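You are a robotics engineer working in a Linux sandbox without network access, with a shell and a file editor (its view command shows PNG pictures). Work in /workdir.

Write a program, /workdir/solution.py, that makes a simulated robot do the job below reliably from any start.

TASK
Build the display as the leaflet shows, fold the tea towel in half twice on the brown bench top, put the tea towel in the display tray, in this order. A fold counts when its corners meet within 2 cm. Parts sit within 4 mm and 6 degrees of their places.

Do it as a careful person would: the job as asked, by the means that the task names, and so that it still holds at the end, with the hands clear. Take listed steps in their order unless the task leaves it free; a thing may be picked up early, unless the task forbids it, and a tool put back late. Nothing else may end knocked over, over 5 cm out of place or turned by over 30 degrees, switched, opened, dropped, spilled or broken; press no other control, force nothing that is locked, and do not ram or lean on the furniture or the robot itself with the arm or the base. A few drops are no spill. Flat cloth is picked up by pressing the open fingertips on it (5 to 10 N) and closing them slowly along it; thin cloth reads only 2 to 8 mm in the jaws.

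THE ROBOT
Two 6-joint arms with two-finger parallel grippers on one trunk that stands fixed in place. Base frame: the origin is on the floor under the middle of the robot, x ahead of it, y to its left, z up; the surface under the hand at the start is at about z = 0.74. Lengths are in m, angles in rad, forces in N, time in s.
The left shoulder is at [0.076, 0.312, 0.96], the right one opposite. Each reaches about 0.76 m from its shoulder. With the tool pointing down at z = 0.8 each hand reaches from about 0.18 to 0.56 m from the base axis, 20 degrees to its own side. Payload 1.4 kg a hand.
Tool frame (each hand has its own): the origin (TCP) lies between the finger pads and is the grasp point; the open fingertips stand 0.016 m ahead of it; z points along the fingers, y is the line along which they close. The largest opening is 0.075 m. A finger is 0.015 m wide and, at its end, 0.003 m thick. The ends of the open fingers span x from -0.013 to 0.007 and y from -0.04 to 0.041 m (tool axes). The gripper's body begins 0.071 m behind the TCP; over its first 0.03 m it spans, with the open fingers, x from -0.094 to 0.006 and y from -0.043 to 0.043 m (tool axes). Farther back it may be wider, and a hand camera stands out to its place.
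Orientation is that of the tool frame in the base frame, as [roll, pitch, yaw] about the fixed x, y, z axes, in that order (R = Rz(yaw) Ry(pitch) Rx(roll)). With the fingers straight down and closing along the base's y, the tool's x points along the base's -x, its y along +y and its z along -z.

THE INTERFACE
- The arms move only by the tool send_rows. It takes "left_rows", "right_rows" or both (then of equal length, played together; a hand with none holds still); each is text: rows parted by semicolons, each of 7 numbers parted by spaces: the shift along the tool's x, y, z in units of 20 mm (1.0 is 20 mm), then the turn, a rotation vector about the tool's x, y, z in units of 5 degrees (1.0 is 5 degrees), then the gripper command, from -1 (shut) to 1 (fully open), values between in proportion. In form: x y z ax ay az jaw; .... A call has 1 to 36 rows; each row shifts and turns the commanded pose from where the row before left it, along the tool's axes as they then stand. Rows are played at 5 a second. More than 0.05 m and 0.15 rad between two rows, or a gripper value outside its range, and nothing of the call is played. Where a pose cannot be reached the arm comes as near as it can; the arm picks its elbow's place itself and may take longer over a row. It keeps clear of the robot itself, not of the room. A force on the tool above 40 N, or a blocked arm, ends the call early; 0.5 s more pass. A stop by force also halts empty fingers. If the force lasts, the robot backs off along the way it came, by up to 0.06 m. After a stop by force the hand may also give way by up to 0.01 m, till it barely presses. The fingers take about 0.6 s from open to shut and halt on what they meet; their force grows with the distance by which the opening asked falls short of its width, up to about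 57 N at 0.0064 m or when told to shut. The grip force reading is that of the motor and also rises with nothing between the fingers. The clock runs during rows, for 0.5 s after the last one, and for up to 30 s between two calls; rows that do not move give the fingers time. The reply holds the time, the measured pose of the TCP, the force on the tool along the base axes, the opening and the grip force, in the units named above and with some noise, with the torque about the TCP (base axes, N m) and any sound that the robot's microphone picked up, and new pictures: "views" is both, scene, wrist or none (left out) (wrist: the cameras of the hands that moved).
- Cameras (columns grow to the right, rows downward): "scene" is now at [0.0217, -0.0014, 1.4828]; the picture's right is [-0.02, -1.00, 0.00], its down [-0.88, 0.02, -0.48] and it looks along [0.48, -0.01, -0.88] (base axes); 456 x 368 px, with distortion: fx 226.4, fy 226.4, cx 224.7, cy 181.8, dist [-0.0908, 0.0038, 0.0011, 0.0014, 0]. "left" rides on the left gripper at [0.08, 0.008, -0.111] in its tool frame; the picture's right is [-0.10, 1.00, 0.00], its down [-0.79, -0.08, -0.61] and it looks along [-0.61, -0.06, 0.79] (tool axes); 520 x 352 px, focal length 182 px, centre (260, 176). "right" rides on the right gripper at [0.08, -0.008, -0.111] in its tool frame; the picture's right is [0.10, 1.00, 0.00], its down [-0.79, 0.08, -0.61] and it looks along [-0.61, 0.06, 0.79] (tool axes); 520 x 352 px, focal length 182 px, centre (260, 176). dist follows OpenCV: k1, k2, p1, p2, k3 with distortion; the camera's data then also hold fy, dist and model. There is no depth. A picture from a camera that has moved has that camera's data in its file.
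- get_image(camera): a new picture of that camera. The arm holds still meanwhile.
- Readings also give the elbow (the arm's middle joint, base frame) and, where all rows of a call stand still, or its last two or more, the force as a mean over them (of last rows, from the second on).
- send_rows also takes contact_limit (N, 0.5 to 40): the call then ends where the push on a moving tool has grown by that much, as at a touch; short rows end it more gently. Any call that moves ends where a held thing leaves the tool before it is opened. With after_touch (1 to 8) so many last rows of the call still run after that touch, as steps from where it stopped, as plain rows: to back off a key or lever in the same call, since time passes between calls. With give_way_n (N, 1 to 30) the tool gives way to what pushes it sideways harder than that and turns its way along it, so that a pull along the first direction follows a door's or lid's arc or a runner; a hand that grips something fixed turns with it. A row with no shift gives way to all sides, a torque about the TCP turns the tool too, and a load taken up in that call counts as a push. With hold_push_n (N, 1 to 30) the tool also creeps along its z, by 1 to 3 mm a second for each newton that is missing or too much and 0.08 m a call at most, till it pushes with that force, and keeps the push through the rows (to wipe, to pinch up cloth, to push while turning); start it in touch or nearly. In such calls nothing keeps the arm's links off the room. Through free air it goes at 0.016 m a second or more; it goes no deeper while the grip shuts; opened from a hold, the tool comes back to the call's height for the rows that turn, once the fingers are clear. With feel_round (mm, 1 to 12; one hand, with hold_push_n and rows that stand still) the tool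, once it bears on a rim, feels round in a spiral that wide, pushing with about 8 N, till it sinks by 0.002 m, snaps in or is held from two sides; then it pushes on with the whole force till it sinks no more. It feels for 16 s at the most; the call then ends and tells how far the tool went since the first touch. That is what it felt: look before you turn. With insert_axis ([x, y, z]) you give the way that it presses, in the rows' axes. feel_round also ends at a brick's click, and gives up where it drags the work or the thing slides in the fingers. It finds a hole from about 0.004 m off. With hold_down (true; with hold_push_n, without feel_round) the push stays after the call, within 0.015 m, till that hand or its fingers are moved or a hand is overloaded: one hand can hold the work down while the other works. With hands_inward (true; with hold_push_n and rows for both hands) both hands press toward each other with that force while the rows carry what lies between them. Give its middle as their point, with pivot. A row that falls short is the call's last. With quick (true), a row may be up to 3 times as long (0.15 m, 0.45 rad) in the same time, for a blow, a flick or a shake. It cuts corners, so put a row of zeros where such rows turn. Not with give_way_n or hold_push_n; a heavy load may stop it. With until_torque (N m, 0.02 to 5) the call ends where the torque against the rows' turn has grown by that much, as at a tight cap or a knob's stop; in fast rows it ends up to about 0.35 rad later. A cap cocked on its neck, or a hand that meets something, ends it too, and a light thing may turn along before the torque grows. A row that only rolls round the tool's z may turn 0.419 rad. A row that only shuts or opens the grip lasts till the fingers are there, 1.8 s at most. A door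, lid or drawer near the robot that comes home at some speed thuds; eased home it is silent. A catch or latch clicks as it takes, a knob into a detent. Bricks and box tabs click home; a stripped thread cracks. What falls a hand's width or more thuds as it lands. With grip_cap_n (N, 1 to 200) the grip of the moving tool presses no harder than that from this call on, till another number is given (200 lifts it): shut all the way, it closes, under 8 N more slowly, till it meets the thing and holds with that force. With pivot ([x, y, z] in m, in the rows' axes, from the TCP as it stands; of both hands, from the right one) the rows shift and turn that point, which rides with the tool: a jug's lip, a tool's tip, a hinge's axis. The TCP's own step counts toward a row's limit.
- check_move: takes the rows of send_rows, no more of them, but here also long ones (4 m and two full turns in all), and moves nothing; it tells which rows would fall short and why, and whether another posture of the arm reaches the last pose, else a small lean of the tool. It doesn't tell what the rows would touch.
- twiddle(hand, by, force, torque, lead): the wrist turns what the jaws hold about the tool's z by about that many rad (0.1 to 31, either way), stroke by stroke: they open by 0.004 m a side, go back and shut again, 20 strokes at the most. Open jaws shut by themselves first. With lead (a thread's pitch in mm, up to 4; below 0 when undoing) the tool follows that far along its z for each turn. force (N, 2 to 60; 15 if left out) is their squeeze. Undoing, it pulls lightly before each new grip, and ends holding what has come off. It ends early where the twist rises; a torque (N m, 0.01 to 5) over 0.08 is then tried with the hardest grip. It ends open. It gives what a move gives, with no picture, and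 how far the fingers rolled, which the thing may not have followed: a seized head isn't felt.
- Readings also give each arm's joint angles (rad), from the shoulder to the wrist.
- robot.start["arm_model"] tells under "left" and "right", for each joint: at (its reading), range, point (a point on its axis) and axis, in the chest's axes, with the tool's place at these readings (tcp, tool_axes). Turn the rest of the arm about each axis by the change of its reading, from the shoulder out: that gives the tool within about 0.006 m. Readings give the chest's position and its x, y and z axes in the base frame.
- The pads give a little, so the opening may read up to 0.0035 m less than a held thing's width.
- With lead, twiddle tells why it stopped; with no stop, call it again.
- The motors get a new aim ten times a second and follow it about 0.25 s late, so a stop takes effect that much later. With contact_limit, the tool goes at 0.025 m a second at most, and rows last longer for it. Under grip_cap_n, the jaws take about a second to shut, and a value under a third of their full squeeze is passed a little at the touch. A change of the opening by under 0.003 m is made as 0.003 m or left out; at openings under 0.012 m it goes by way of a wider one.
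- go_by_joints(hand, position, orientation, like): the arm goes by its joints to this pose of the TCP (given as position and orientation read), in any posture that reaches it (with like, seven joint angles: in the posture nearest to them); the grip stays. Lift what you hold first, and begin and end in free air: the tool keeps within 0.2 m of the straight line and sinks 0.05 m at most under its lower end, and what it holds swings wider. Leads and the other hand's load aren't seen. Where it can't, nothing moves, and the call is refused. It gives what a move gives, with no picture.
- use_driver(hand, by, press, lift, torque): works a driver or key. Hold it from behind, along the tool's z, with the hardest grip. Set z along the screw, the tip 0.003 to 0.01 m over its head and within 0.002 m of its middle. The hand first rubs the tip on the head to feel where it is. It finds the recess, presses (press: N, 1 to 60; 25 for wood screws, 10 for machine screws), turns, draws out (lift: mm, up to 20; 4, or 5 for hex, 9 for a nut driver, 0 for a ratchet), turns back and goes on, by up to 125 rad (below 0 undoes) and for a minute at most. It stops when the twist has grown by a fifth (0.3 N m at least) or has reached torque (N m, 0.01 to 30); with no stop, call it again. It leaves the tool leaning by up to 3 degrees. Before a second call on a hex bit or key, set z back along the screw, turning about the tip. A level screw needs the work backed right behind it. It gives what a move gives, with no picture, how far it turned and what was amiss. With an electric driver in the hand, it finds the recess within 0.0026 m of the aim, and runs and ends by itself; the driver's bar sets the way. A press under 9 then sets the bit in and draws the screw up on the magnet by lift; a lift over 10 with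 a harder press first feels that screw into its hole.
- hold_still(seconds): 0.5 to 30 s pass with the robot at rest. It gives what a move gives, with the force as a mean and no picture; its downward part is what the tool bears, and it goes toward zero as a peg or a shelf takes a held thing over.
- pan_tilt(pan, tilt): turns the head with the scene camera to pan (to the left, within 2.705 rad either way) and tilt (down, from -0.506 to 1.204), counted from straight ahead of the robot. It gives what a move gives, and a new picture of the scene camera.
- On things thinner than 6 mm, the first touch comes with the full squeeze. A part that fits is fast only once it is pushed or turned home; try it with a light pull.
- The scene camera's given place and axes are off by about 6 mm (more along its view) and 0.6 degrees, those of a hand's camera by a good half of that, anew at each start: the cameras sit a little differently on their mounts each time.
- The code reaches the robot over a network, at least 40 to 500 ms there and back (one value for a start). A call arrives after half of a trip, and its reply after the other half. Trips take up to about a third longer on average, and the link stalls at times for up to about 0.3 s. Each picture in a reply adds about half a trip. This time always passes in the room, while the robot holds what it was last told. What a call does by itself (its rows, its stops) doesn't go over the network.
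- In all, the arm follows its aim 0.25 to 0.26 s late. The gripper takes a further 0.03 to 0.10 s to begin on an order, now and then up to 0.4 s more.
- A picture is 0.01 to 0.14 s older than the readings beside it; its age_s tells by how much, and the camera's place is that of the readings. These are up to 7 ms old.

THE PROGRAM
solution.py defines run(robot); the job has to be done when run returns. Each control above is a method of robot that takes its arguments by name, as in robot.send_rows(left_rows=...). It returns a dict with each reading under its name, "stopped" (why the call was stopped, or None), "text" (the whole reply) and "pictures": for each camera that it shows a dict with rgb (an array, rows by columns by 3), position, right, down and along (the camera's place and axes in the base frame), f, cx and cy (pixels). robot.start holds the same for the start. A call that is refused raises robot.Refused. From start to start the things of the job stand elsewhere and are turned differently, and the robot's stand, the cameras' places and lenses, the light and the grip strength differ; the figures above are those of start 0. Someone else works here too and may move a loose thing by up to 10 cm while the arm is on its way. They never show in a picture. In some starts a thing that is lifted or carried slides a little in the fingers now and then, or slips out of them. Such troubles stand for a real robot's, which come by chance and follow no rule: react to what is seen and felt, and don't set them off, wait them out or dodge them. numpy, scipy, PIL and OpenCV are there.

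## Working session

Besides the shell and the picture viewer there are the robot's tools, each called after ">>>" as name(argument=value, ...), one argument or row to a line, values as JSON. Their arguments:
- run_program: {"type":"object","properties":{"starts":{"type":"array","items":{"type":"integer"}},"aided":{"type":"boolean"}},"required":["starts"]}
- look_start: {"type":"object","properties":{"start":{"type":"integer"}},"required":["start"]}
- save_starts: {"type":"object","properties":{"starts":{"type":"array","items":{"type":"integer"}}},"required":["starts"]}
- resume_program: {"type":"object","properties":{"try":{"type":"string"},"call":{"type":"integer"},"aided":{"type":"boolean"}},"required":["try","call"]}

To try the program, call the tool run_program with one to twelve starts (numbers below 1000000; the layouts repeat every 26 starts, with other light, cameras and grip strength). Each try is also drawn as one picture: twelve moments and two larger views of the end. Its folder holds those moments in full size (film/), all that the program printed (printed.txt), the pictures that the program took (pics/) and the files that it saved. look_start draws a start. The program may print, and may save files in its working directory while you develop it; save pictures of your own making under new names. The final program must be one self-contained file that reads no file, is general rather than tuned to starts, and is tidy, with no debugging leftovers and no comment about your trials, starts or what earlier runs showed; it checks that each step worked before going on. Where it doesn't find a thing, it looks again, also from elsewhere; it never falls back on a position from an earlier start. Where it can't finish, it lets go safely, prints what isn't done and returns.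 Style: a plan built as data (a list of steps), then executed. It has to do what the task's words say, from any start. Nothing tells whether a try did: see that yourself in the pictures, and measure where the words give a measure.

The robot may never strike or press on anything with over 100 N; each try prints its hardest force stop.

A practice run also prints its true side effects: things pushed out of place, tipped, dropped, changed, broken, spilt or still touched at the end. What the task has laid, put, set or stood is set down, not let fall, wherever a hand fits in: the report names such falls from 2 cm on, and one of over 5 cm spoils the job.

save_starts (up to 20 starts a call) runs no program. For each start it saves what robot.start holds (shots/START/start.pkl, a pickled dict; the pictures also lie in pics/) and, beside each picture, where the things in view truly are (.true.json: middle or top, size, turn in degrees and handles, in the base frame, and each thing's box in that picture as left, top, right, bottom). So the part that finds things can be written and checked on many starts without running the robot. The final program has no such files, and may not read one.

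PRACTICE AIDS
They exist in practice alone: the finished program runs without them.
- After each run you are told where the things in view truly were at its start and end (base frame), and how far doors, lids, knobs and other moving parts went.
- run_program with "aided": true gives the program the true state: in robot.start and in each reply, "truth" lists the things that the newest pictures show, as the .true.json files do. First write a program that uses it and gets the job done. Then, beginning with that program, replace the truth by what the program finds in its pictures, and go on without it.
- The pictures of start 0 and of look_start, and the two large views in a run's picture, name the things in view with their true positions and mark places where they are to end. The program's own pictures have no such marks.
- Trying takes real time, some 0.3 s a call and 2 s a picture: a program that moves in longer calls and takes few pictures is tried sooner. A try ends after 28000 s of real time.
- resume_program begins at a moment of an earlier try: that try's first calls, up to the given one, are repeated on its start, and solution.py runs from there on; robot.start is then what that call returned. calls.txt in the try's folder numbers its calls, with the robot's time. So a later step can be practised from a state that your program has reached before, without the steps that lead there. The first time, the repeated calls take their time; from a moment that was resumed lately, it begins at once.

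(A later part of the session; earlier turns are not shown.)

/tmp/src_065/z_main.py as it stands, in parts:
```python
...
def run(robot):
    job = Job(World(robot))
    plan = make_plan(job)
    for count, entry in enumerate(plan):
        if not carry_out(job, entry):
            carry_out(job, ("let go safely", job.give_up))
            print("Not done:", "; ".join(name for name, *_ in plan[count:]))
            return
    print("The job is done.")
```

View /workdir/v/a.png

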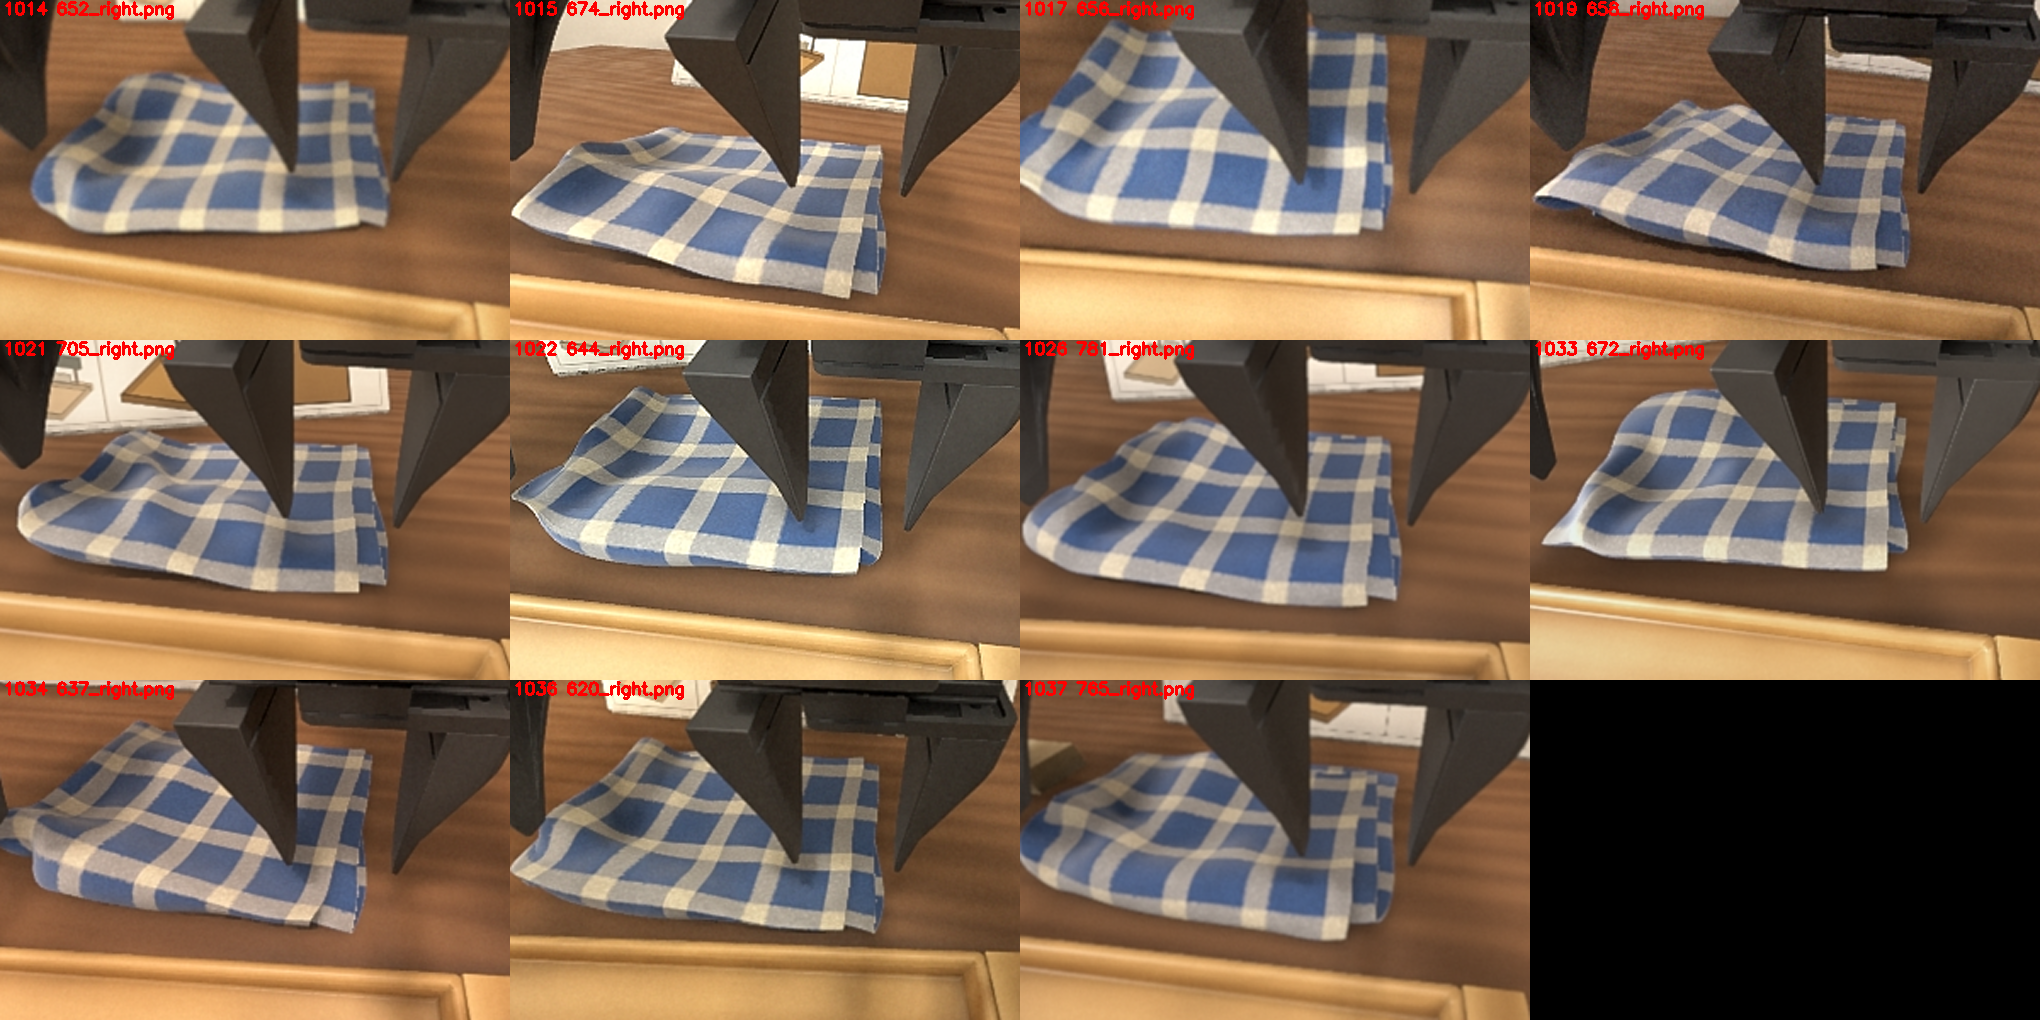

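View /workdir/v/b.png

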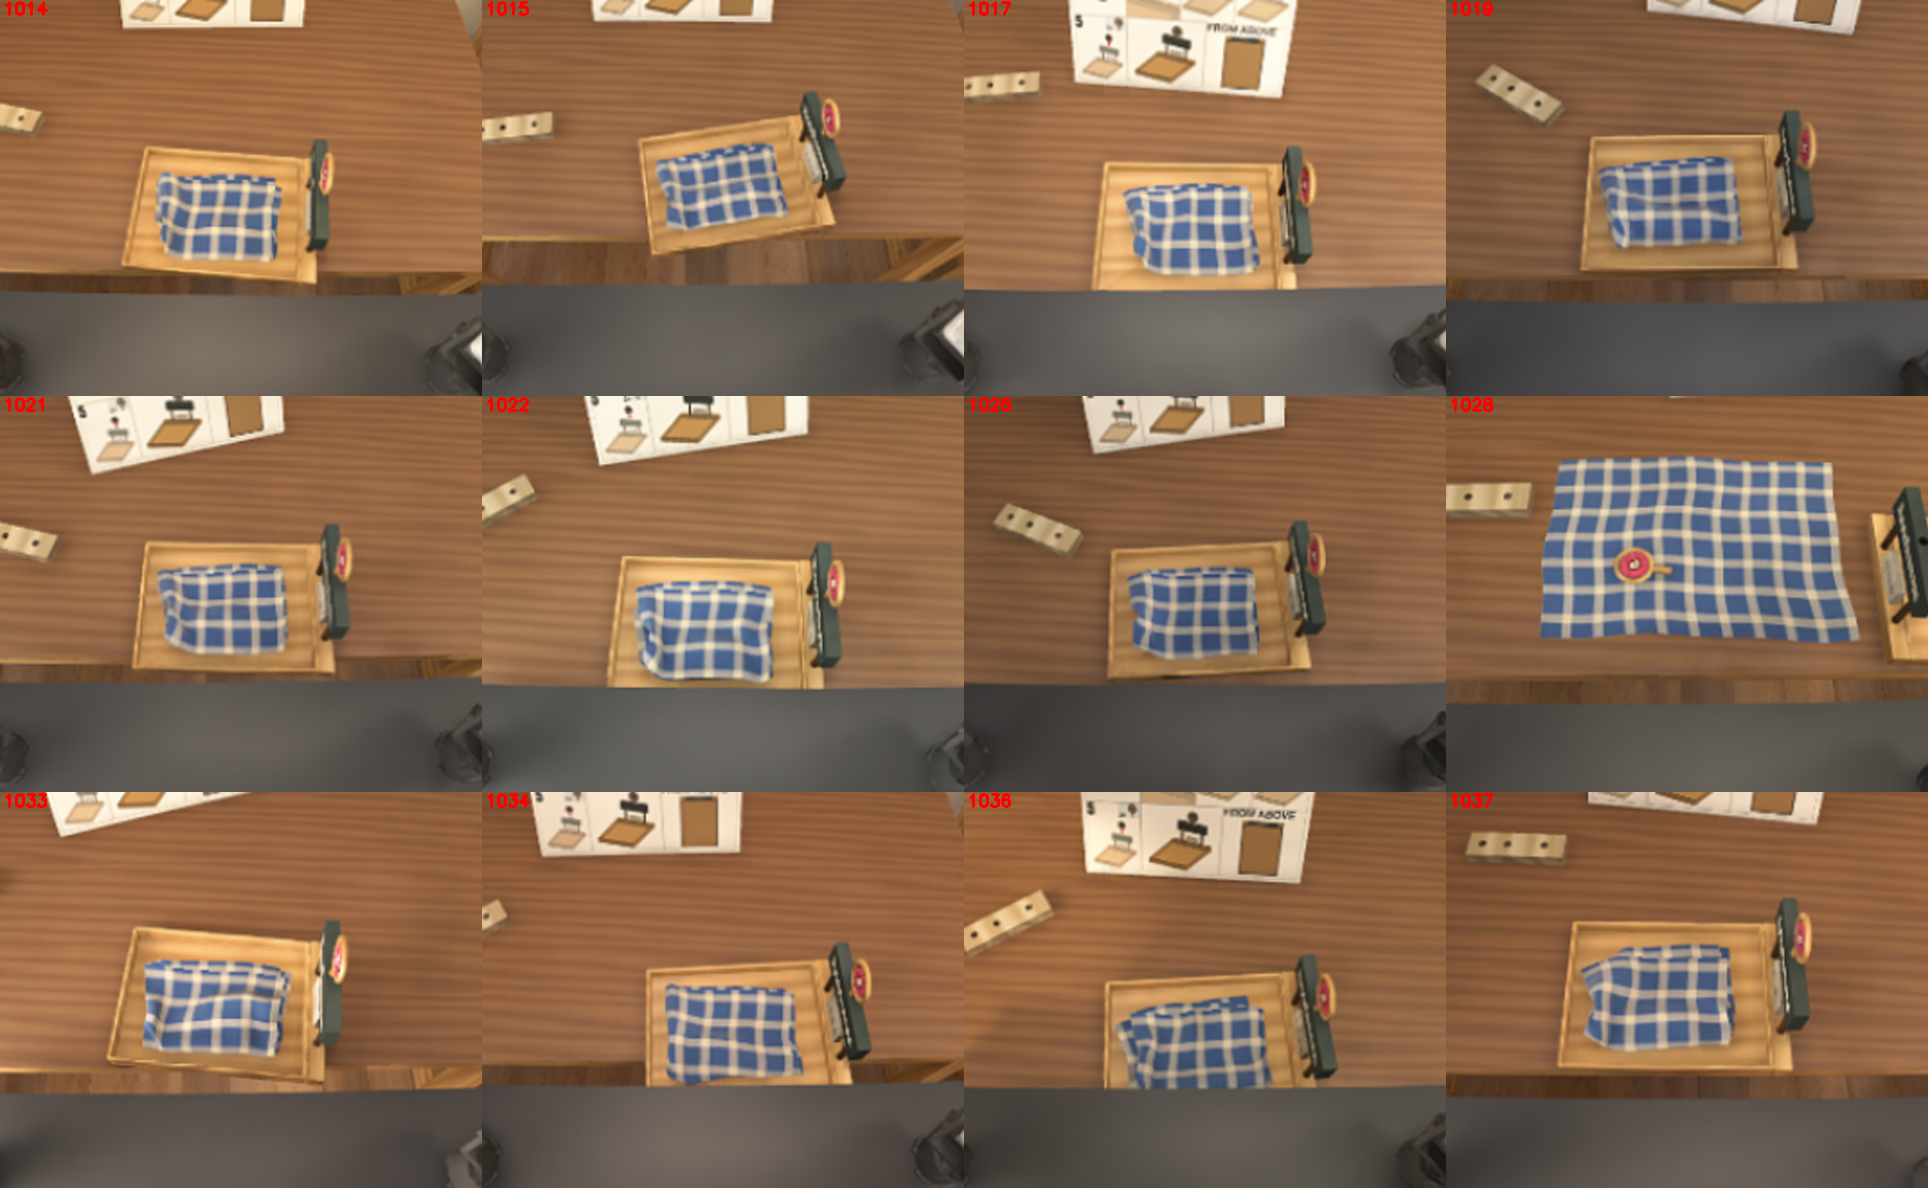

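```bash
cd /workdir && ls /tmp/sol_* /tmp/src_* -d 2>/dev/null; ls runs/065_start1036; grep -h "heading, head, force" /tmp/sol_*.py | uniq -c; grep -n "^TRAY\b\|^TRAY =" -A8 src/f_shapes.py | head -30; cat st.py | head -60
```

```text
/tmp/sol_065.py
/tmp/src_0020
/tmp/src_0125
/tmp/src_065
/tmp/src_0800
/tmp/src_0915
/tmp/src_1120
/tmp/src_1130
/tmp/src_1230
/tmp/src_1330
/tmp/src_1430
/tmp/src_1545
/tmp/src_1700
/tmp/src_1850
/tmp/src_1930
/tmp/src_2000
/tmp/src_2100
/tmp/src_2230
/tmp/src_2300
/tmp/src_2330
calls.txt
film
film.png
pics
printed.txt
solution.py
      1     heading, head, force, pull, lift = np.pi, 0.018, 10.0, 0.007, 0.062
74:TRAY = Shape([box(0.235, 0.324, 0, 0.005)] + [
75-    slabs((x0, x1, y0, y1, 0), (x0, x1, y0, y1, RAIL_Z)) for x0, x1, y0, y1 in (
76-        (-0.1175, 0.1175, 0.132, 0.162), (-0.1175, 0.1175, -0.162, -0.156),
77-        (-0.1175, -0.1115, -0.162, 0.162), (0.1115, 0.1175, -0.162, 0.162))],
78-    [loop(0.1175, -0.162, 0.162, z, 0.012) for z in (0, RAIL_Z)]
79-    + [loop(0.1115, -0.156, 0.132, z, 0.016) for z in (0.005, RAIL_Z)]
80-    + [loop(0.036, RAIL_Y - 0.0066, RAIL_Y + 0.0066, RAIL_Z, 0.004)]
81-    + [circle(pose([s * HOLE_X, RAIL_Y, RAIL_Z]), 0.0063) for s in (-1, 1)], "pine",
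82-    lattice((-0.1, 0.1), (-0.145, 0.125), (0.015, 0.015), (5, 6, 1)),
import sys,glob,re,pickle,numpy as np,types
np.set_printoptions(precision=3,suppress=True,linewidth=200)
def state(d,n,src='solution.py'):
    M=types.ModuleType('solution');sys.modules['solution']=M;exec(open(src).read(),M.__dict__);M.DEV['spy']=None
    job,_=M.dev_load('runs/%s/state_%s.pkl'%(d,n));return M,job
```

```bash
cd /workdir; for f in runs/05[0-9]_* runs/06*; do echo "$(basename $f | cut -c1-3) $(grep -h -A1 'heading, head' $f/solution.py 2>/dev/null | head -2 | tr '\n' ' ')"; done | uniq | cut -c1-170; grep -n "RAIL_Z" src/f_shapes.py | head -3; diff <(cat src/*.py) solution.py && echo same; diff /tmp/sol_065.py solution.py
```

```text
050 
051 
052 
053 
054 
055 
056 
057 
058 
059 
060 
061 
062 
063 
064     heading, head, force, pull, lift = np.pi, 0.018, 10.0, 0.007, 0.062     opening = parting = 0.048 
065     heading, head, force, pull, lift = np.pi, 0.018, 10.0, 0.007, 0.062     opening = parting = 0.048 
56:RAIL_Y, RAIL_Z, HOLE_X = 0.150, 0.028, 0.060
75:    slabs((x0, x1, y0, y1, 0), (x0, x1, y0, y1, RAIL_Z)) for x0, x1, y0, y1 in (
78:    [loop(0.1175, -0.162, 0.162, z, 0.012) for z in (0, RAIL_Z)]
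same
1637c1637,1640
<     """Picks things up, hands them over and sets them down."""
---
>     """Picks things up, hands them over and sets them down. Fingers that were stopped too wide may have met those of
>     the other hand; `berth` is how much farther from these they then take hold."""
> 
>     berth = 0.0
1658c1661,1663
<         if not -0.005 < arm.width - grasp.width < 0.004:
---
>         excess = arm.width - grasp.width
>         self.berth = min(self.berth + 0.005, 0.01) * (excess >= 0.004)
>         if not -0.005 < excess < 0.004:
1770a1776,1777
>         away = (UP * PAD - apply(inv(thing.local @ taken.T), UP * PAD)) * (1, 0, 1)
>         taken = Grasp(taken.T @ pose(away * self.berth / max(0.01, np.linalg.norm(away))), taken.width)
```

```bash
cd /workdir && sed -i 's/print("The job is done.")/print("All steps are carried out.")/' src/z_main.py && python3 mk.py final && tail -3 solution.py && cp solution.py /tmp/sol_066.py && cp -r src /tmp/src_066
```

```text
            print("Not done:", "; ".join(name for name, *_ in plan[count:]))
            return
    print("All steps are carried out.")
```

>>> run_program(
  starts=[1042,1044,1046,1049,1050,1051,1053,1055,1057,1061,1064,1065],
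)

```text
start 1042: the program ran to its end; ended at 1520 s after 785 calls; force stops 0; side effects: none; picture: runs/066_start1042/film.png
truly, at the start (base frame, m): display tray middle [0.508, -0.542, 0.754], turned 55.0 degrees; sign post middle [0.467, 0.33, 0.799], turned 172.0 degrees; sign post middle [0.46, 0.286, 0.799], turned 172.0 degrees; dark green sign middle [0.323, 0.238, 0.765], turned -122.0 degrees; cream label block middle [0.66, 0.181, 0.763], turned 156.0 degrees; little woven hoop middle [0.451, 0.222, 0.788], turned -98.0 degrees; tea towel middle [0.445, -0.09, 0.741], its own corners [[0.279, -0.323, 0.741], [0.596, -0.327, 0.745], [0.604, 0.135, 0.741], [0.287, 0.138, 0.741]], 100% lying open; brown bench top top [0.63, -0.1, 0.74], turned -90.0 degrees; display tray top [0.518, -0.549, 0.745], turned 55.0 degrees; post block middle [0.458, 0.271, 0.751], turned -98.0 degrees
truly, at the end (base frame, m): display tray middle [0.332, -0.025, 0.754], turned -179.0 degrees; dark green sign middle [0.335, -0.177, 0.861], turned 1.0 degrees; cream label block middle [0.335, -0.176, 0.777], turned 1.0 degrees; little woven hoop middle [0.336, -0.177, 0.912], turned 1.0 degrees; tea towel middle [0.329, -0.017, 0.751], its own corners [[0.394, -0.132, 0.746], [0.397, -0.119, 0.756], [0.407, -0.12, 0.748], [0.404, -0.126, 0.746]], 27% lying open; brown bench top top [0.63, -0.1, 0.74], turned -90.0 degrees; display tray top [0.332, -0.013, 0.745], turned -179.0 degrees
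All steps are carried out.

start 1044: the program ran to its end; ended at 1429 s after 652 calls; force stops 0; side effects: none; picture: runs/066_start1044/film.png
truly, at the start (base frame, m): display tray middle [0.487, -0.455, 0.754], turned 38.0 degrees; sign post middle [0.514, 0.461, 0.799], turned 179.0 degrees; sign post middle [0.513, 0.416, 0.799], turned 179.0 degrees; dark green sign middle [0.467, 0.554, 0.765], turned -179.0 degrees; cream label block middle [0.303, 0.294, 0.763], turned -129.0 degrees; little woven hoop middle [0.512, 0.351, 0.788], turned -91.0 degrees; tea towel middle [0.474, -0.019, 0.741], its own corners [[0.286, -0.234, 0.741], [0.6, -0.27, 0.745], [0.655, 0.188, 0.741], [0.34, 0.224, 0.741]], 100% lying open; brown bench top top [0.63, 0.0, 0.74], turned -90.0 degrees; display tray top [0.494, -0.464, 0.745], turned 38.0 degrees; post block middle [0.513, 0.401, 0.751], turned -91.0 degrees
truly, at the end (base frame, m): display tray middle [0.329, 0.003, 0.754], turned 176.0 degrees; dark green sign middle [0.317, -0.146, 0.861], turned -4.0 degrees; cream label block middle [0.318, -0.147, 0.777], turned -4.0 degrees; little woven hoop middle [0.317, -0.146, 0.912], turned 176.0 degrees; tea towel middle [0.33, 0.006, 0.75], its own corners [[0.385, -0.113, 0.746], [0.387, -0.101, 0.756], [0.403, -0.098, 0.748], [0.395, -0.111, 0.746]], 26% lying open; brown bench top top [0.63, 0.0, 0.74], turned -90.0 degrees; display tray top [0.33, 0.015, 0.745], turned 176.0 degrees; post block middle [0.514, 0.4, 0.751], turned -92.0 degrees
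All steps are carried out.

start 1046: the program ran to its end; ended at 800 s after 408 calls; force stops 0; side effects: none; picture: runs/066_start1046/film.png
truly, at the start (base frame, m): display tray middle [0.566, -0.542, 0.754], turned 91.0 degrees; sign post middle [0.453, 0.36, 0.799], turned -161.0 degrees; sign post middle [0.467, 0.318, 0.799], turned -161.0 degrees; dark green sign middle [0.306, 0.239, 0.765], turned -30.0 degrees; cream label block middle [0.62, 0.25, 0.763], turned 62.0 degrees; little woven hoop middle [0.488, 0.256, 0.788], turned -71.0 degrees; tea towel middle [0.412, -0.098, 0.741], its own corners [[0.236, -0.323, 0.741], [0.552, -0.341, 0.745], [0.582, 0.119, 0.741], [0.265, 0.137, 0.741]], 100% lying open; brown bench top top [0.58, -0.1, 0.74], turned -90.0 degrees; display tray top [0.578, -0.542, 0.745], turned 91.0 degrees; post block middle [0.472, 0.303, 0.751], turned -71.0 degrees
truly, at the end (base frame, m): display tray middle [0.34, -0.54, 0.754], turned -2.0 degrees; sign post middle [0.405, -0.392, 0.801], turned 79.0 degrees; sign post middle [0.339, -0.053, 0.747], turned 3.0 degrees; dark green sign middle [0.306, 0.239, 0.765], turned -30.0 degrees; cream label block middle [0.346, -0.391, 0.777], turned -2.0 degrees; little woven hoop middle [0.488, 0.256, 0.788], turned -72.0 degrees; tea towel middle [0.413, -0.097, 0.741], its own corners [[0.236, -0.317, 0.741], [0.552, -0.341, 0.745], [0.582, 0.119, 0.741], [0.265, 0.135, 0.741]], 100% lying open; brown bench top top [0.58, -0.1, 0.74], turned -90.0 degrees; display tray top [0.34, -0.552, 0.745], turned -2.0 degrees; post block middle [0.473, 0.304, 0.751], turned -72.0 degrees
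Trouble when trying to fit the second post: the second post cannot be led to its place
Trouble when trying to fit the second post: the second post cannot be led to its place
Trouble when trying to fit the second post: the second post cannot be led to its place
Trouble when trying to fit the second post: the second post cannot be led to its place
Trouble when trying to fit the second post: the second post cannot be led to its place
Not done: fit the second post; fit the sign; fit the hoop; set the display straight; slide the tray aside; turn the towel; fold the towel once; check the first fold; turn the doubled towel; fold the towel again; check the second fold; push the folded towel back; fetch the tray; lay the towel in the tray; check the towel in the tray; set the tray clear of the robot; check the display; take the hands away

start 1049: the program ran to its end; ended at 1423 s after 668 calls; force stops 0; side effects: none; picture: runs/066_start1049/film.png
truly, at the start (base frame, m): display tray middle [0.337, -0.321, 0.754], turned -95.0 degrees; sign post middle [0.419, 0.512, 0.799], turned -150.0 degrees; sign post middle [0.441, 0.473, 0.799], turned -150.0 degrees; dark green sign middle [0.247, 0.535, 0.765], turned 173.0 degrees; cream label block middle [0.482, 0.305, 0.763], turned 180.0 degrees; little woven hoop middle [0.473, 0.416, 0.788], turned -60.0 degrees; tea towel middle [0.345, 0.06, 0.741], its own corners [[0.179, -0.173, 0.741], [0.496, -0.177, 0.745], [0.504, 0.285, 0.741], [0.187, 0.288, 0.741]], 100% lying open; brown bench top top [0.53, 0.05, 0.74], turned -90.0 degrees; display tray top [0.325, -0.32, 0.745], turned -95.0 degrees; post block middle [0.448, 0.46, 0.751], turned -60.0 degrees
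truly, at the end (base frame, m): display tray middle [0.316, -0.001, 0.754], turned 178.0 degrees; dark green sign middle [0.312, -0.152, 0.861], turned -1.0 degrees; cream label block middle [0.313, -0.152, 0.777], turned -2.0 degrees; little woven hoop middle [0.312, -0.152, 0.912], turned -1.0 degrees; tea towel middle [0.305, 0.019, 0.752], its own corners [[0.385, -0.068, 0.746], [0.377, -0.099, 0.75], [0.385, -0.091, 0.746], [0.396, -0.06, 0.746]], 27% lying open; brown bench top top [0.53, 0.05, 0.74], turned -90.0 degrees; display tray top [0.317, 0.011, 0.745], turned 178.0 degrees; post block middle [0.448, 0.46, 0.751], turned -61.0 degrees
Trouble when trying to fit the hoop: the right hand missed the hoop
All steps are carried out.

start 1050: the program ran to its end; ended at 1340 s after 638 calls; force stops 0; side effects: none; picture: runs/066_start1050/film.png
truly, at the start (base frame, m): display tray middle [0.45, -0.376, 0.754], turned -89.0 degrees; sign post middle [0.483, 0.507, 0.799], turned -142.0 degrees; sign post middle [0.511, 0.472, 0.799], turned -142.0 degrees; dark green sign middle [0.341, 0.399, 0.765], turned -24.0 degrees; cream label block middle [0.305, 0.569, 0.763], turned -94.0 degrees; little woven hoop middle [0.551, 0.421, 0.788], turned -52.0 degrees; tea towel middle [0.414, 0.072, 0.741], its own corners [[0.237, -0.153, 0.741], [0.553, -0.172, 0.745], [0.584, 0.288, 0.741], [0.268, 0.308, 0.741]], 100% lying open; brown bench top top [0.58, 0.05, 0.74], turned -90.0 degrees; display tray top [0.438, -0.376, 0.745], turned -89.0 degrees; post block middle [0.52, 0.46, 0.751], turned -52.0 degrees
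truly, at the end (base frame, m): display tray middle [0.32, -0.006, 0.754], turned 177.0 degrees; dark green sign middle [0.313, -0.155, 0.861], turned 177.0 degrees; cream label block middle [0.313, -0.157, 0.777], turned -3.0 degrees; little woven hoop middle [0.314, -0.155, 0.912], turned -2.0 degrees; tea towel middle [0.322, 0.006, 0.752], its own corners [[0.394, -0.103, 0.746], [0.385, -0.102, 0.756], [0.395, -0.102, 0.749], [0.391, -0.102, 0.748]], 26% lying open; brown bench top top [0.58, 0.05, 0.74], turned -90.0 degrees; display tray top [0.32, 0.006, 0.745], turned 177.0 degrees; post block middle [0.52, 0.46, 0.751], turned -51.0 degrees
All steps are carried out.

start 1051: the program ran to its end; ended at 2263 s after 1038 calls; force stops 0; side effects: none; picture: runs/066_start1051/film.png
truly, at the start (base frame, m): display tray middle [0.382, -0.369, 0.754], turned -12.0 degrees; sign post middle [0.555, 0.518, 0.799], turned 155.0 degrees; sign post middle [0.536, 0.478, 0.799], turned 155.0 degrees; dark green sign middle [0.31, 0.403, 0.765], turned 147.0 degrees; cream label block middle [0.331, 0.539, 0.763], turned 43.0 degrees; little woven hoop middle [0.508, 0.419, 0.788], turned -115.0 degrees; tea towel middle [0.447, 0.047, 0.741], its own corners [[0.239, -0.149, 0.741], [0.548, -0.215, 0.745], [0.648, 0.236, 0.741], [0.337, 0.302, 0.741]], 100% lying open; brown bench top top [0.58, 0.05, 0.74], turned -90.0 degrees; display tray top [0.379, -0.38, 0.745], turned -12.0 degrees; post block middle [0.529, 0.464, 0.751], turned -115.0 degrees
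truly, at the end (base frame, m): display tray middle [0.315, -0.015, 0.754], turned 176.0 degrees; dark green sign middle [0.306, -0.164, 0.861], turned -4.0 degrees; cream label block middle [0.306, -0.165, 0.777], turned 176.0 degrees; little woven hoop middle [0.305, -0.164, 0.912], turned 176.0 degrees; tea towel middle [0.32, 0.013, 0.752], its own corners [[0.405, -0.082, 0.746], [0.381, -0.093, 0.755], [0.416, -0.075, 0.748], [0.418, -0.079, 0.746]], 25% lying open; brown bench top top [0.58, 0.05, 0.74], turned -90.0 degrees; display tray top [0.316, -0.003, 0.745], turned 176.0 degrees; post block middle [0.524, 0.457, 0.751], turned -116.0 degrees
Trouble when trying to fit the first post: the first post does not get to its place
Trouble when trying to fit the first post: the first post cannot be led to its place
Trouble when trying to fit the second post: the left arm does not follow its aim
All steps are carried out.

start 1053: the program ran to its end; ended at 1266 s after 654 calls; force stops 0; side effects: none; picture: runs/066_start1053/film.png
truly, at the start (base frame, m): display tray middle [0.436, -0.398, 0.754], turned -71.0 degrees; sign post middle [0.541, 0.426, 0.799], turned 166.0 degrees; sign post middle [0.53, 0.383, 0.799], turned 166.0 degrees; dark green sign middle [0.302, 0.331, 0.765], turned -21.0 degrees; cream label block middle [0.275, 0.471, 0.763], turned -106.0 degrees; little woven hoop middle [0.514, 0.32, 0.788], turned -104.0 degrees; tea towel middle [0.395, 0.01, 0.741], its own corners [[0.229, -0.223, 0.741], [0.546, -0.227, 0.745], [0.554, 0.235, 0.741], [0.237, 0.238, 0.741]], 100% lying open; brown bench top top [0.58, 0.0, 0.74], turned -90.0 degrees; display tray top [0.425, -0.402, 0.745], turned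 -71.0 degrees; post block middle [0.526, 0.368, 0.751], turned -104.0 degrees
truly, at the end (base frame, m): display tray middle [0.314, -0.014, 0.754], turned -179.0 degrees; sign post middle [0.257, -0.166, 0.801], turned -100.0 degrees; sign post middle [0.377, -0.163, 0.801], turned -101.0 degrees; dark green sign middle [0.317, -0.165, 0.861], turned -179.0 degrees; cream label block middle [0.318, -0.165, 0.777], turned 1.0 degrees; little woven hoop middle [0.317, -0.165, 0.912], turned -179.0 degrees; tea towel middle [0.306, 0.006, 0.753], its own corners [[0.382, -0.085, 0.746], [0.376, -0.104, 0.754], [0.405, -0.095, 0.746], [0.358, -0.098, 0.746]], 27% lying open; brown bench top top [0.58, 0.0, 0.74], turned -90.0 degrees; display tray top [0.314, -0.002, 0.745], turned -179.0 degrees; post block middle [0.525, 0.368, 0.751], turned -103.0 degrees
Trouble when trying to fit the sign: the sign has slipped in the fingers
All steps are carried out.

start 1055: the program ran to its end; ended at 396 s after 171 calls; force stops 0; side effects: none; picture: runs/066_start1055/film.png
truly, at the start (base frame, m): display tray middle [0.479, -0.342, 0.754], turned 103.0 degrees; sign post middle [0.522, 0.522, 0.799], turned -154.0 degrees; sign post middle [0.542, 0.482, 0.799], turned -154.0 degrees; dark green sign middle [0.442, 0.622, 0.765], turned -165.0 degrees; cream label block middle [0.369, 0.465, 0.763], turned -140.0 degrees; little woven hoop middle [0.57, 0.423, 0.788], turned -64.0 degrees; tea towel middle [0.395, 0.11, 0.741], its own corners [[0.229, -0.123, 0.741], [0.546, -0.127, 0.745], [0.554, 0.335, 0.741], [0.237, 0.338, 0.741]], 100% lying open; brown bench top top [0.58, 0.1, 0.74], turned -90.0 degrees; display tray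 top [0.491, -0.339, 0.745], turned 103.0 degrees; post block middle [0.548, 0.468, 0.751], turned -64.0 degrees
truly, at the end (base frame, m): display tray middle [0.364, -0.338, 0.754], turned 0.0 degrees; sign post middle [0.522, 0.522, 0.799], turned -154.0 degrees; sign post middle [0.542, 0.482, 0.799], turned -154.0 degrees; dark green sign middle [0.442, 0.622, 0.765], turned -165.0 degrees; cream label block middle [0.364, -0.188, 0.777], turned -180.0 degrees; little woven hoop middle [0.57, 0.423, 0.788], turned -64.0 degrees; tea towel middle [0.395, 0.11, 0.741], its own corners [[0.229, -0.123, 0.741], [0.546, -0.127, 0.745], [0.554, 0.335, 0.741], [0.237, 0.338, 0.741]], 100% lying open; brown bench top top [0.58, 0.1, 0.74], turned -90.0 degrees; display tray top [0.364, -0.35, 0.745], turned 0.0 degrees; post block middle [0.548, 0.468, 0.751], turned -64.0 degrees
Trouble when trying to fit the first post: no way to get the first post to its place
Trouble when trying to fit the first post: no way to get the first post to its place
Trouble when trying to fit the first post: no way to get the first post to its place
Trouble when trying to fit the first post: no way to get the first post to its place
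Trouble when trying to fit the first post: no way to get the first post to its place
Not done: fit the first post; fit the second post; fit the sign; fit the hoop; set the display straight; slide the tray aside; turn the towel; fold the towel once; check the first fold; turn the doubled towel; fold the towel again; check the second fold; push the folded towel back; fetch the tray; lay the towel in the tray; check the towel in the tray; set the tray clear of the robot; check the display; take the hands away

start 1057: the program ran to its end; ended at 1591 s after 740 calls; force stops 0; side effects: none; picture: runs/066_start1057/film.png
truly, at the start (base frame, m): display tray middle [0.548, -0.372, 0.754], turned 111.0 degrees; sign post middle [0.598, 0.485, 0.799], turned 165.0 degrees; sign post middle [0.586, 0.441, 0.799], turned 165.0 degrees; dark green sign middle [0.453, 0.442, 0.765], turned 59.0 degrees; cream label block middle [0.331, 0.499, 0.763], turned 0.0 degrees; little woven hoop middle [0.568, 0.379, 0.788], turned -105.0 degrees; tea towel middle [0.445, 0.06, 0.741], its own corners [[0.279, -0.173, 0.741], [0.596, -0.177, 0.745], [0.604, 0.285, 0.741], [0.287, 0.288, 0.741]], 100% lying open; brown bench top top [0.63, 0.05, 0.74], turned -90.0 degrees; display tray top [0.56, -0.368, 0.745], turned 111.0 degrees; post block middle [0.582, 0.427, 0.751], turned -105.0 degrees
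truly, at the end (base frame, m): display tray middle [0.329, 0.006, 0.754], turned 176.0 degrees; dark green sign middle [0.319, -0.143, 0.861], turned 176.0 degrees; cream label block middle [0.319, -0.145, 0.777], turned 176.0 degrees; little woven hoop middle [0.318, -0.143, 0.912], turned 176.0 degrees; tea towel middle [0.316, 0.012, 0.75], its own corners [[0.38, -0.102, 0.746], [0.388, -0.102, 0.754], [0.406, -0.088, 0.746], [0.373, -0.097, 0.748]], 28% lying open; brown bench top top [0.63, 0.05, 0.74], turned -90.0 degrees; display tray top [0.33, 0.018, 0.745], turned 176.0 degrees; post block middle [0.579, 0.424, 0.751], turned -104.0 degrees
All steps are carried out.

start 1061: the program ran to its end; ended at 1227 s after 629 calls; force stops 0; side effects: none; picture: runs/066_start1061/film.png
truly, at the start (base frame, m): display tray middle [0.417, -0.504, 0.754], turned -8.0 degrees; sign post middle [0.447, 0.349, 0.799], turned -168.0 degrees; sign post middle [0.457, 0.305, 0.799], turned -168.0 degrees; dark green sign middle [0.373, 0.46, 0.765], turned -90.0 degrees; cream label block middle [0.344, 0.268, 0.763], turned 34.0 degrees; little woven hoop middle [0.47, 0.242, 0.788], turned -78.0 degrees; tea towel middle [0.379, -0.048, 0.741], its own corners [[0.192, -0.264, 0.741], [0.507, -0.298, 0.745], [0.559, 0.16, 0.741], [0.244, 0.194, 0.741]], 100% lying open; brown bench top top [0.58, -0.05, 0.74], turned -90.0 degrees; display tray top [0.415, -0.516, 0.745], turned -8.0 degrees; post block middle [0.46, 0.291, 0.751], turned -78.0 degrees
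truly, at the end (base frame, m): display tray middle [0.318, -0.018, 0.754], turned -178.0 degrees; sign post middle [0.263, -0.171, 0.801], turned -100.0 degrees; sign post middle [0.383, -0.167, 0.801], turned -99.0 degrees; dark green sign middle [0.323, -0.17, 0.861], turned 2.0 degrees; cream label block middle [0.323, -0.169, 0.777], turned -178.0 degrees; little woven hoop middle [0.323, -0.17, 0.912], turned 1.0 degrees; tea towel middle [0.32, -0.003, 0.75], its own corners [[0.394, -0.112, 0.746], [0.387, -0.114, 0.754], [0.396, -0.106, 0.748], [0.392, -0.108, 0.748]], 26% lying open; brown bench top top [0.58, -0.05, 0.74], turned -90.0 degrees; display tray top [0.318, -0.006, 0.745], turned -178.0 degrees
All steps are carried out.

start 1064: the program ran to its end; ended at 1208 s after 618 calls; force stops 0; side effects: none; picture: runs/066_start1064/film.png
truly, at the start (base frame, m): display tray middle [0.461, -0.358, 0.754], turned 67.0 degrees; sign post middle [0.5, 0.502, 0.799], turned -161.0 degrees; sign post middle [0.515, 0.46, 0.799], turned -161.0 degrees; dark green sign middle [0.285, 0.516, 0.765], turned -61.0 degrees; cream label block middle [0.358, 0.39, 0.763], turned 0.0 degrees; little woven hoop middle [0.537, 0.398, 0.788], turned -71.0 degrees; tea towel middle [0.416, 0.038, 0.741], its own corners [[0.242, -0.189, 0.741], [0.558, -0.204, 0.745], [0.584, 0.256, 0.741], [0.267, 0.272, 0.741]], 100% lying open; brown bench top top [0.58, 0.05, 0.74], turned -90.0 degrees; display tray top [0.472, -0.362, 0.745], turned 67.0 degrees; post block middle [0.52, 0.445, 0.751], turned -71.0 degrees
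truly, at the end (base frame, m): display tray middle [0.321, -0.004, 0.754], turned 176.0 degrees; dark green sign middle [0.311, -0.153, 0.861], turned -4.0 degrees; cream label block middle [0.312, -0.154, 0.777], turned 176.0 degrees; little woven hoop middle [0.311, -0.153, 0.912], turned -4.0 degrees; tea towel middle [0.32, 0.006, 0.752], its own corners [[0.4, -0.079, 0.746], [0.358, -0.11, 0.755], [0.368, -0.12, 0.746], [0.387, -0.108, 0.746]], 25% lying open; brown bench top top [0.58, 0.05, 0.74], turned -90.0 degrees; display tray top [0.322, 0.008, 0.745], turned 176.0 degrees; post block middle [0.52, 0.445, 0.751], turned -71.0 degrees
All steps are carried out.

start 1065: the program ran to its end; ended at 1294 s after 675 calls; force stops 0; side effects: none; picture: runs/066_start1065/film.png
truly, at the start (base frame, m): display tray middle [0.484, -0.41, 0.754], turned -53.0 degrees; sign post middle [0.585, 0.515, 0.799], turned -173.0 degrees; sign post middle [0.591, 0.471, 0.799], turned -173.0 degrees; dark green sign middle [0.343, 0.491, 0.765], turned -102.0 degrees; cream label block middle [0.478, 0.444, 0.763], turned 141.0 degrees; little woven hoop middle [0.598, 0.406, 0.788], turned -83.0 degrees; tea towel middle [0.497, 0.075, 0.741], its own corners [[0.341, -0.165, 0.741], [0.658, -0.155, 0.745], [0.647, 0.306, 0.741], [0.33, 0.297, 0.741]], 100% lying open; brown bench top top [0.68, 0.05, 0.74], turned -90.0 degrees; display tray top [0.475, -0.417, 0.745], turned -53.0 degrees; post block middle [0.592, 0.456, 0.751], turned -83.0 degrees
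truly, at the end (base frame, m): display tray middle [0.366, -0.009, 0.754], turned -180.0 degrees; dark green sign middle [0.366, -0.161, 0.861], turned 1.0 degrees; cream label block middle [0.367, -0.16, 0.777], turned 0.0 degrees; little woven hoop middle [0.366, -0.161, 0.912], turned -179.0 degrees; tea towel middle [0.361, 0.014, 0.753], its own corners [[0.428, -0.09, 0.746], [0.429, -0.09, 0.756], [0.452, -0.086, 0.747], [0.454, -0.081, 0.746]], 27% lying open; brown bench top top [0.68, 0.05, 0.74], turned -90.0 degrees; display tray top [0.366, 0.003, 0.745], turned -180.0 degrees; post block middle [0.59, 0.456, 0.751], turned -85.0 degrees
Trouble when trying to set the display straight: the display does not stand true
All steps are carried out.
```

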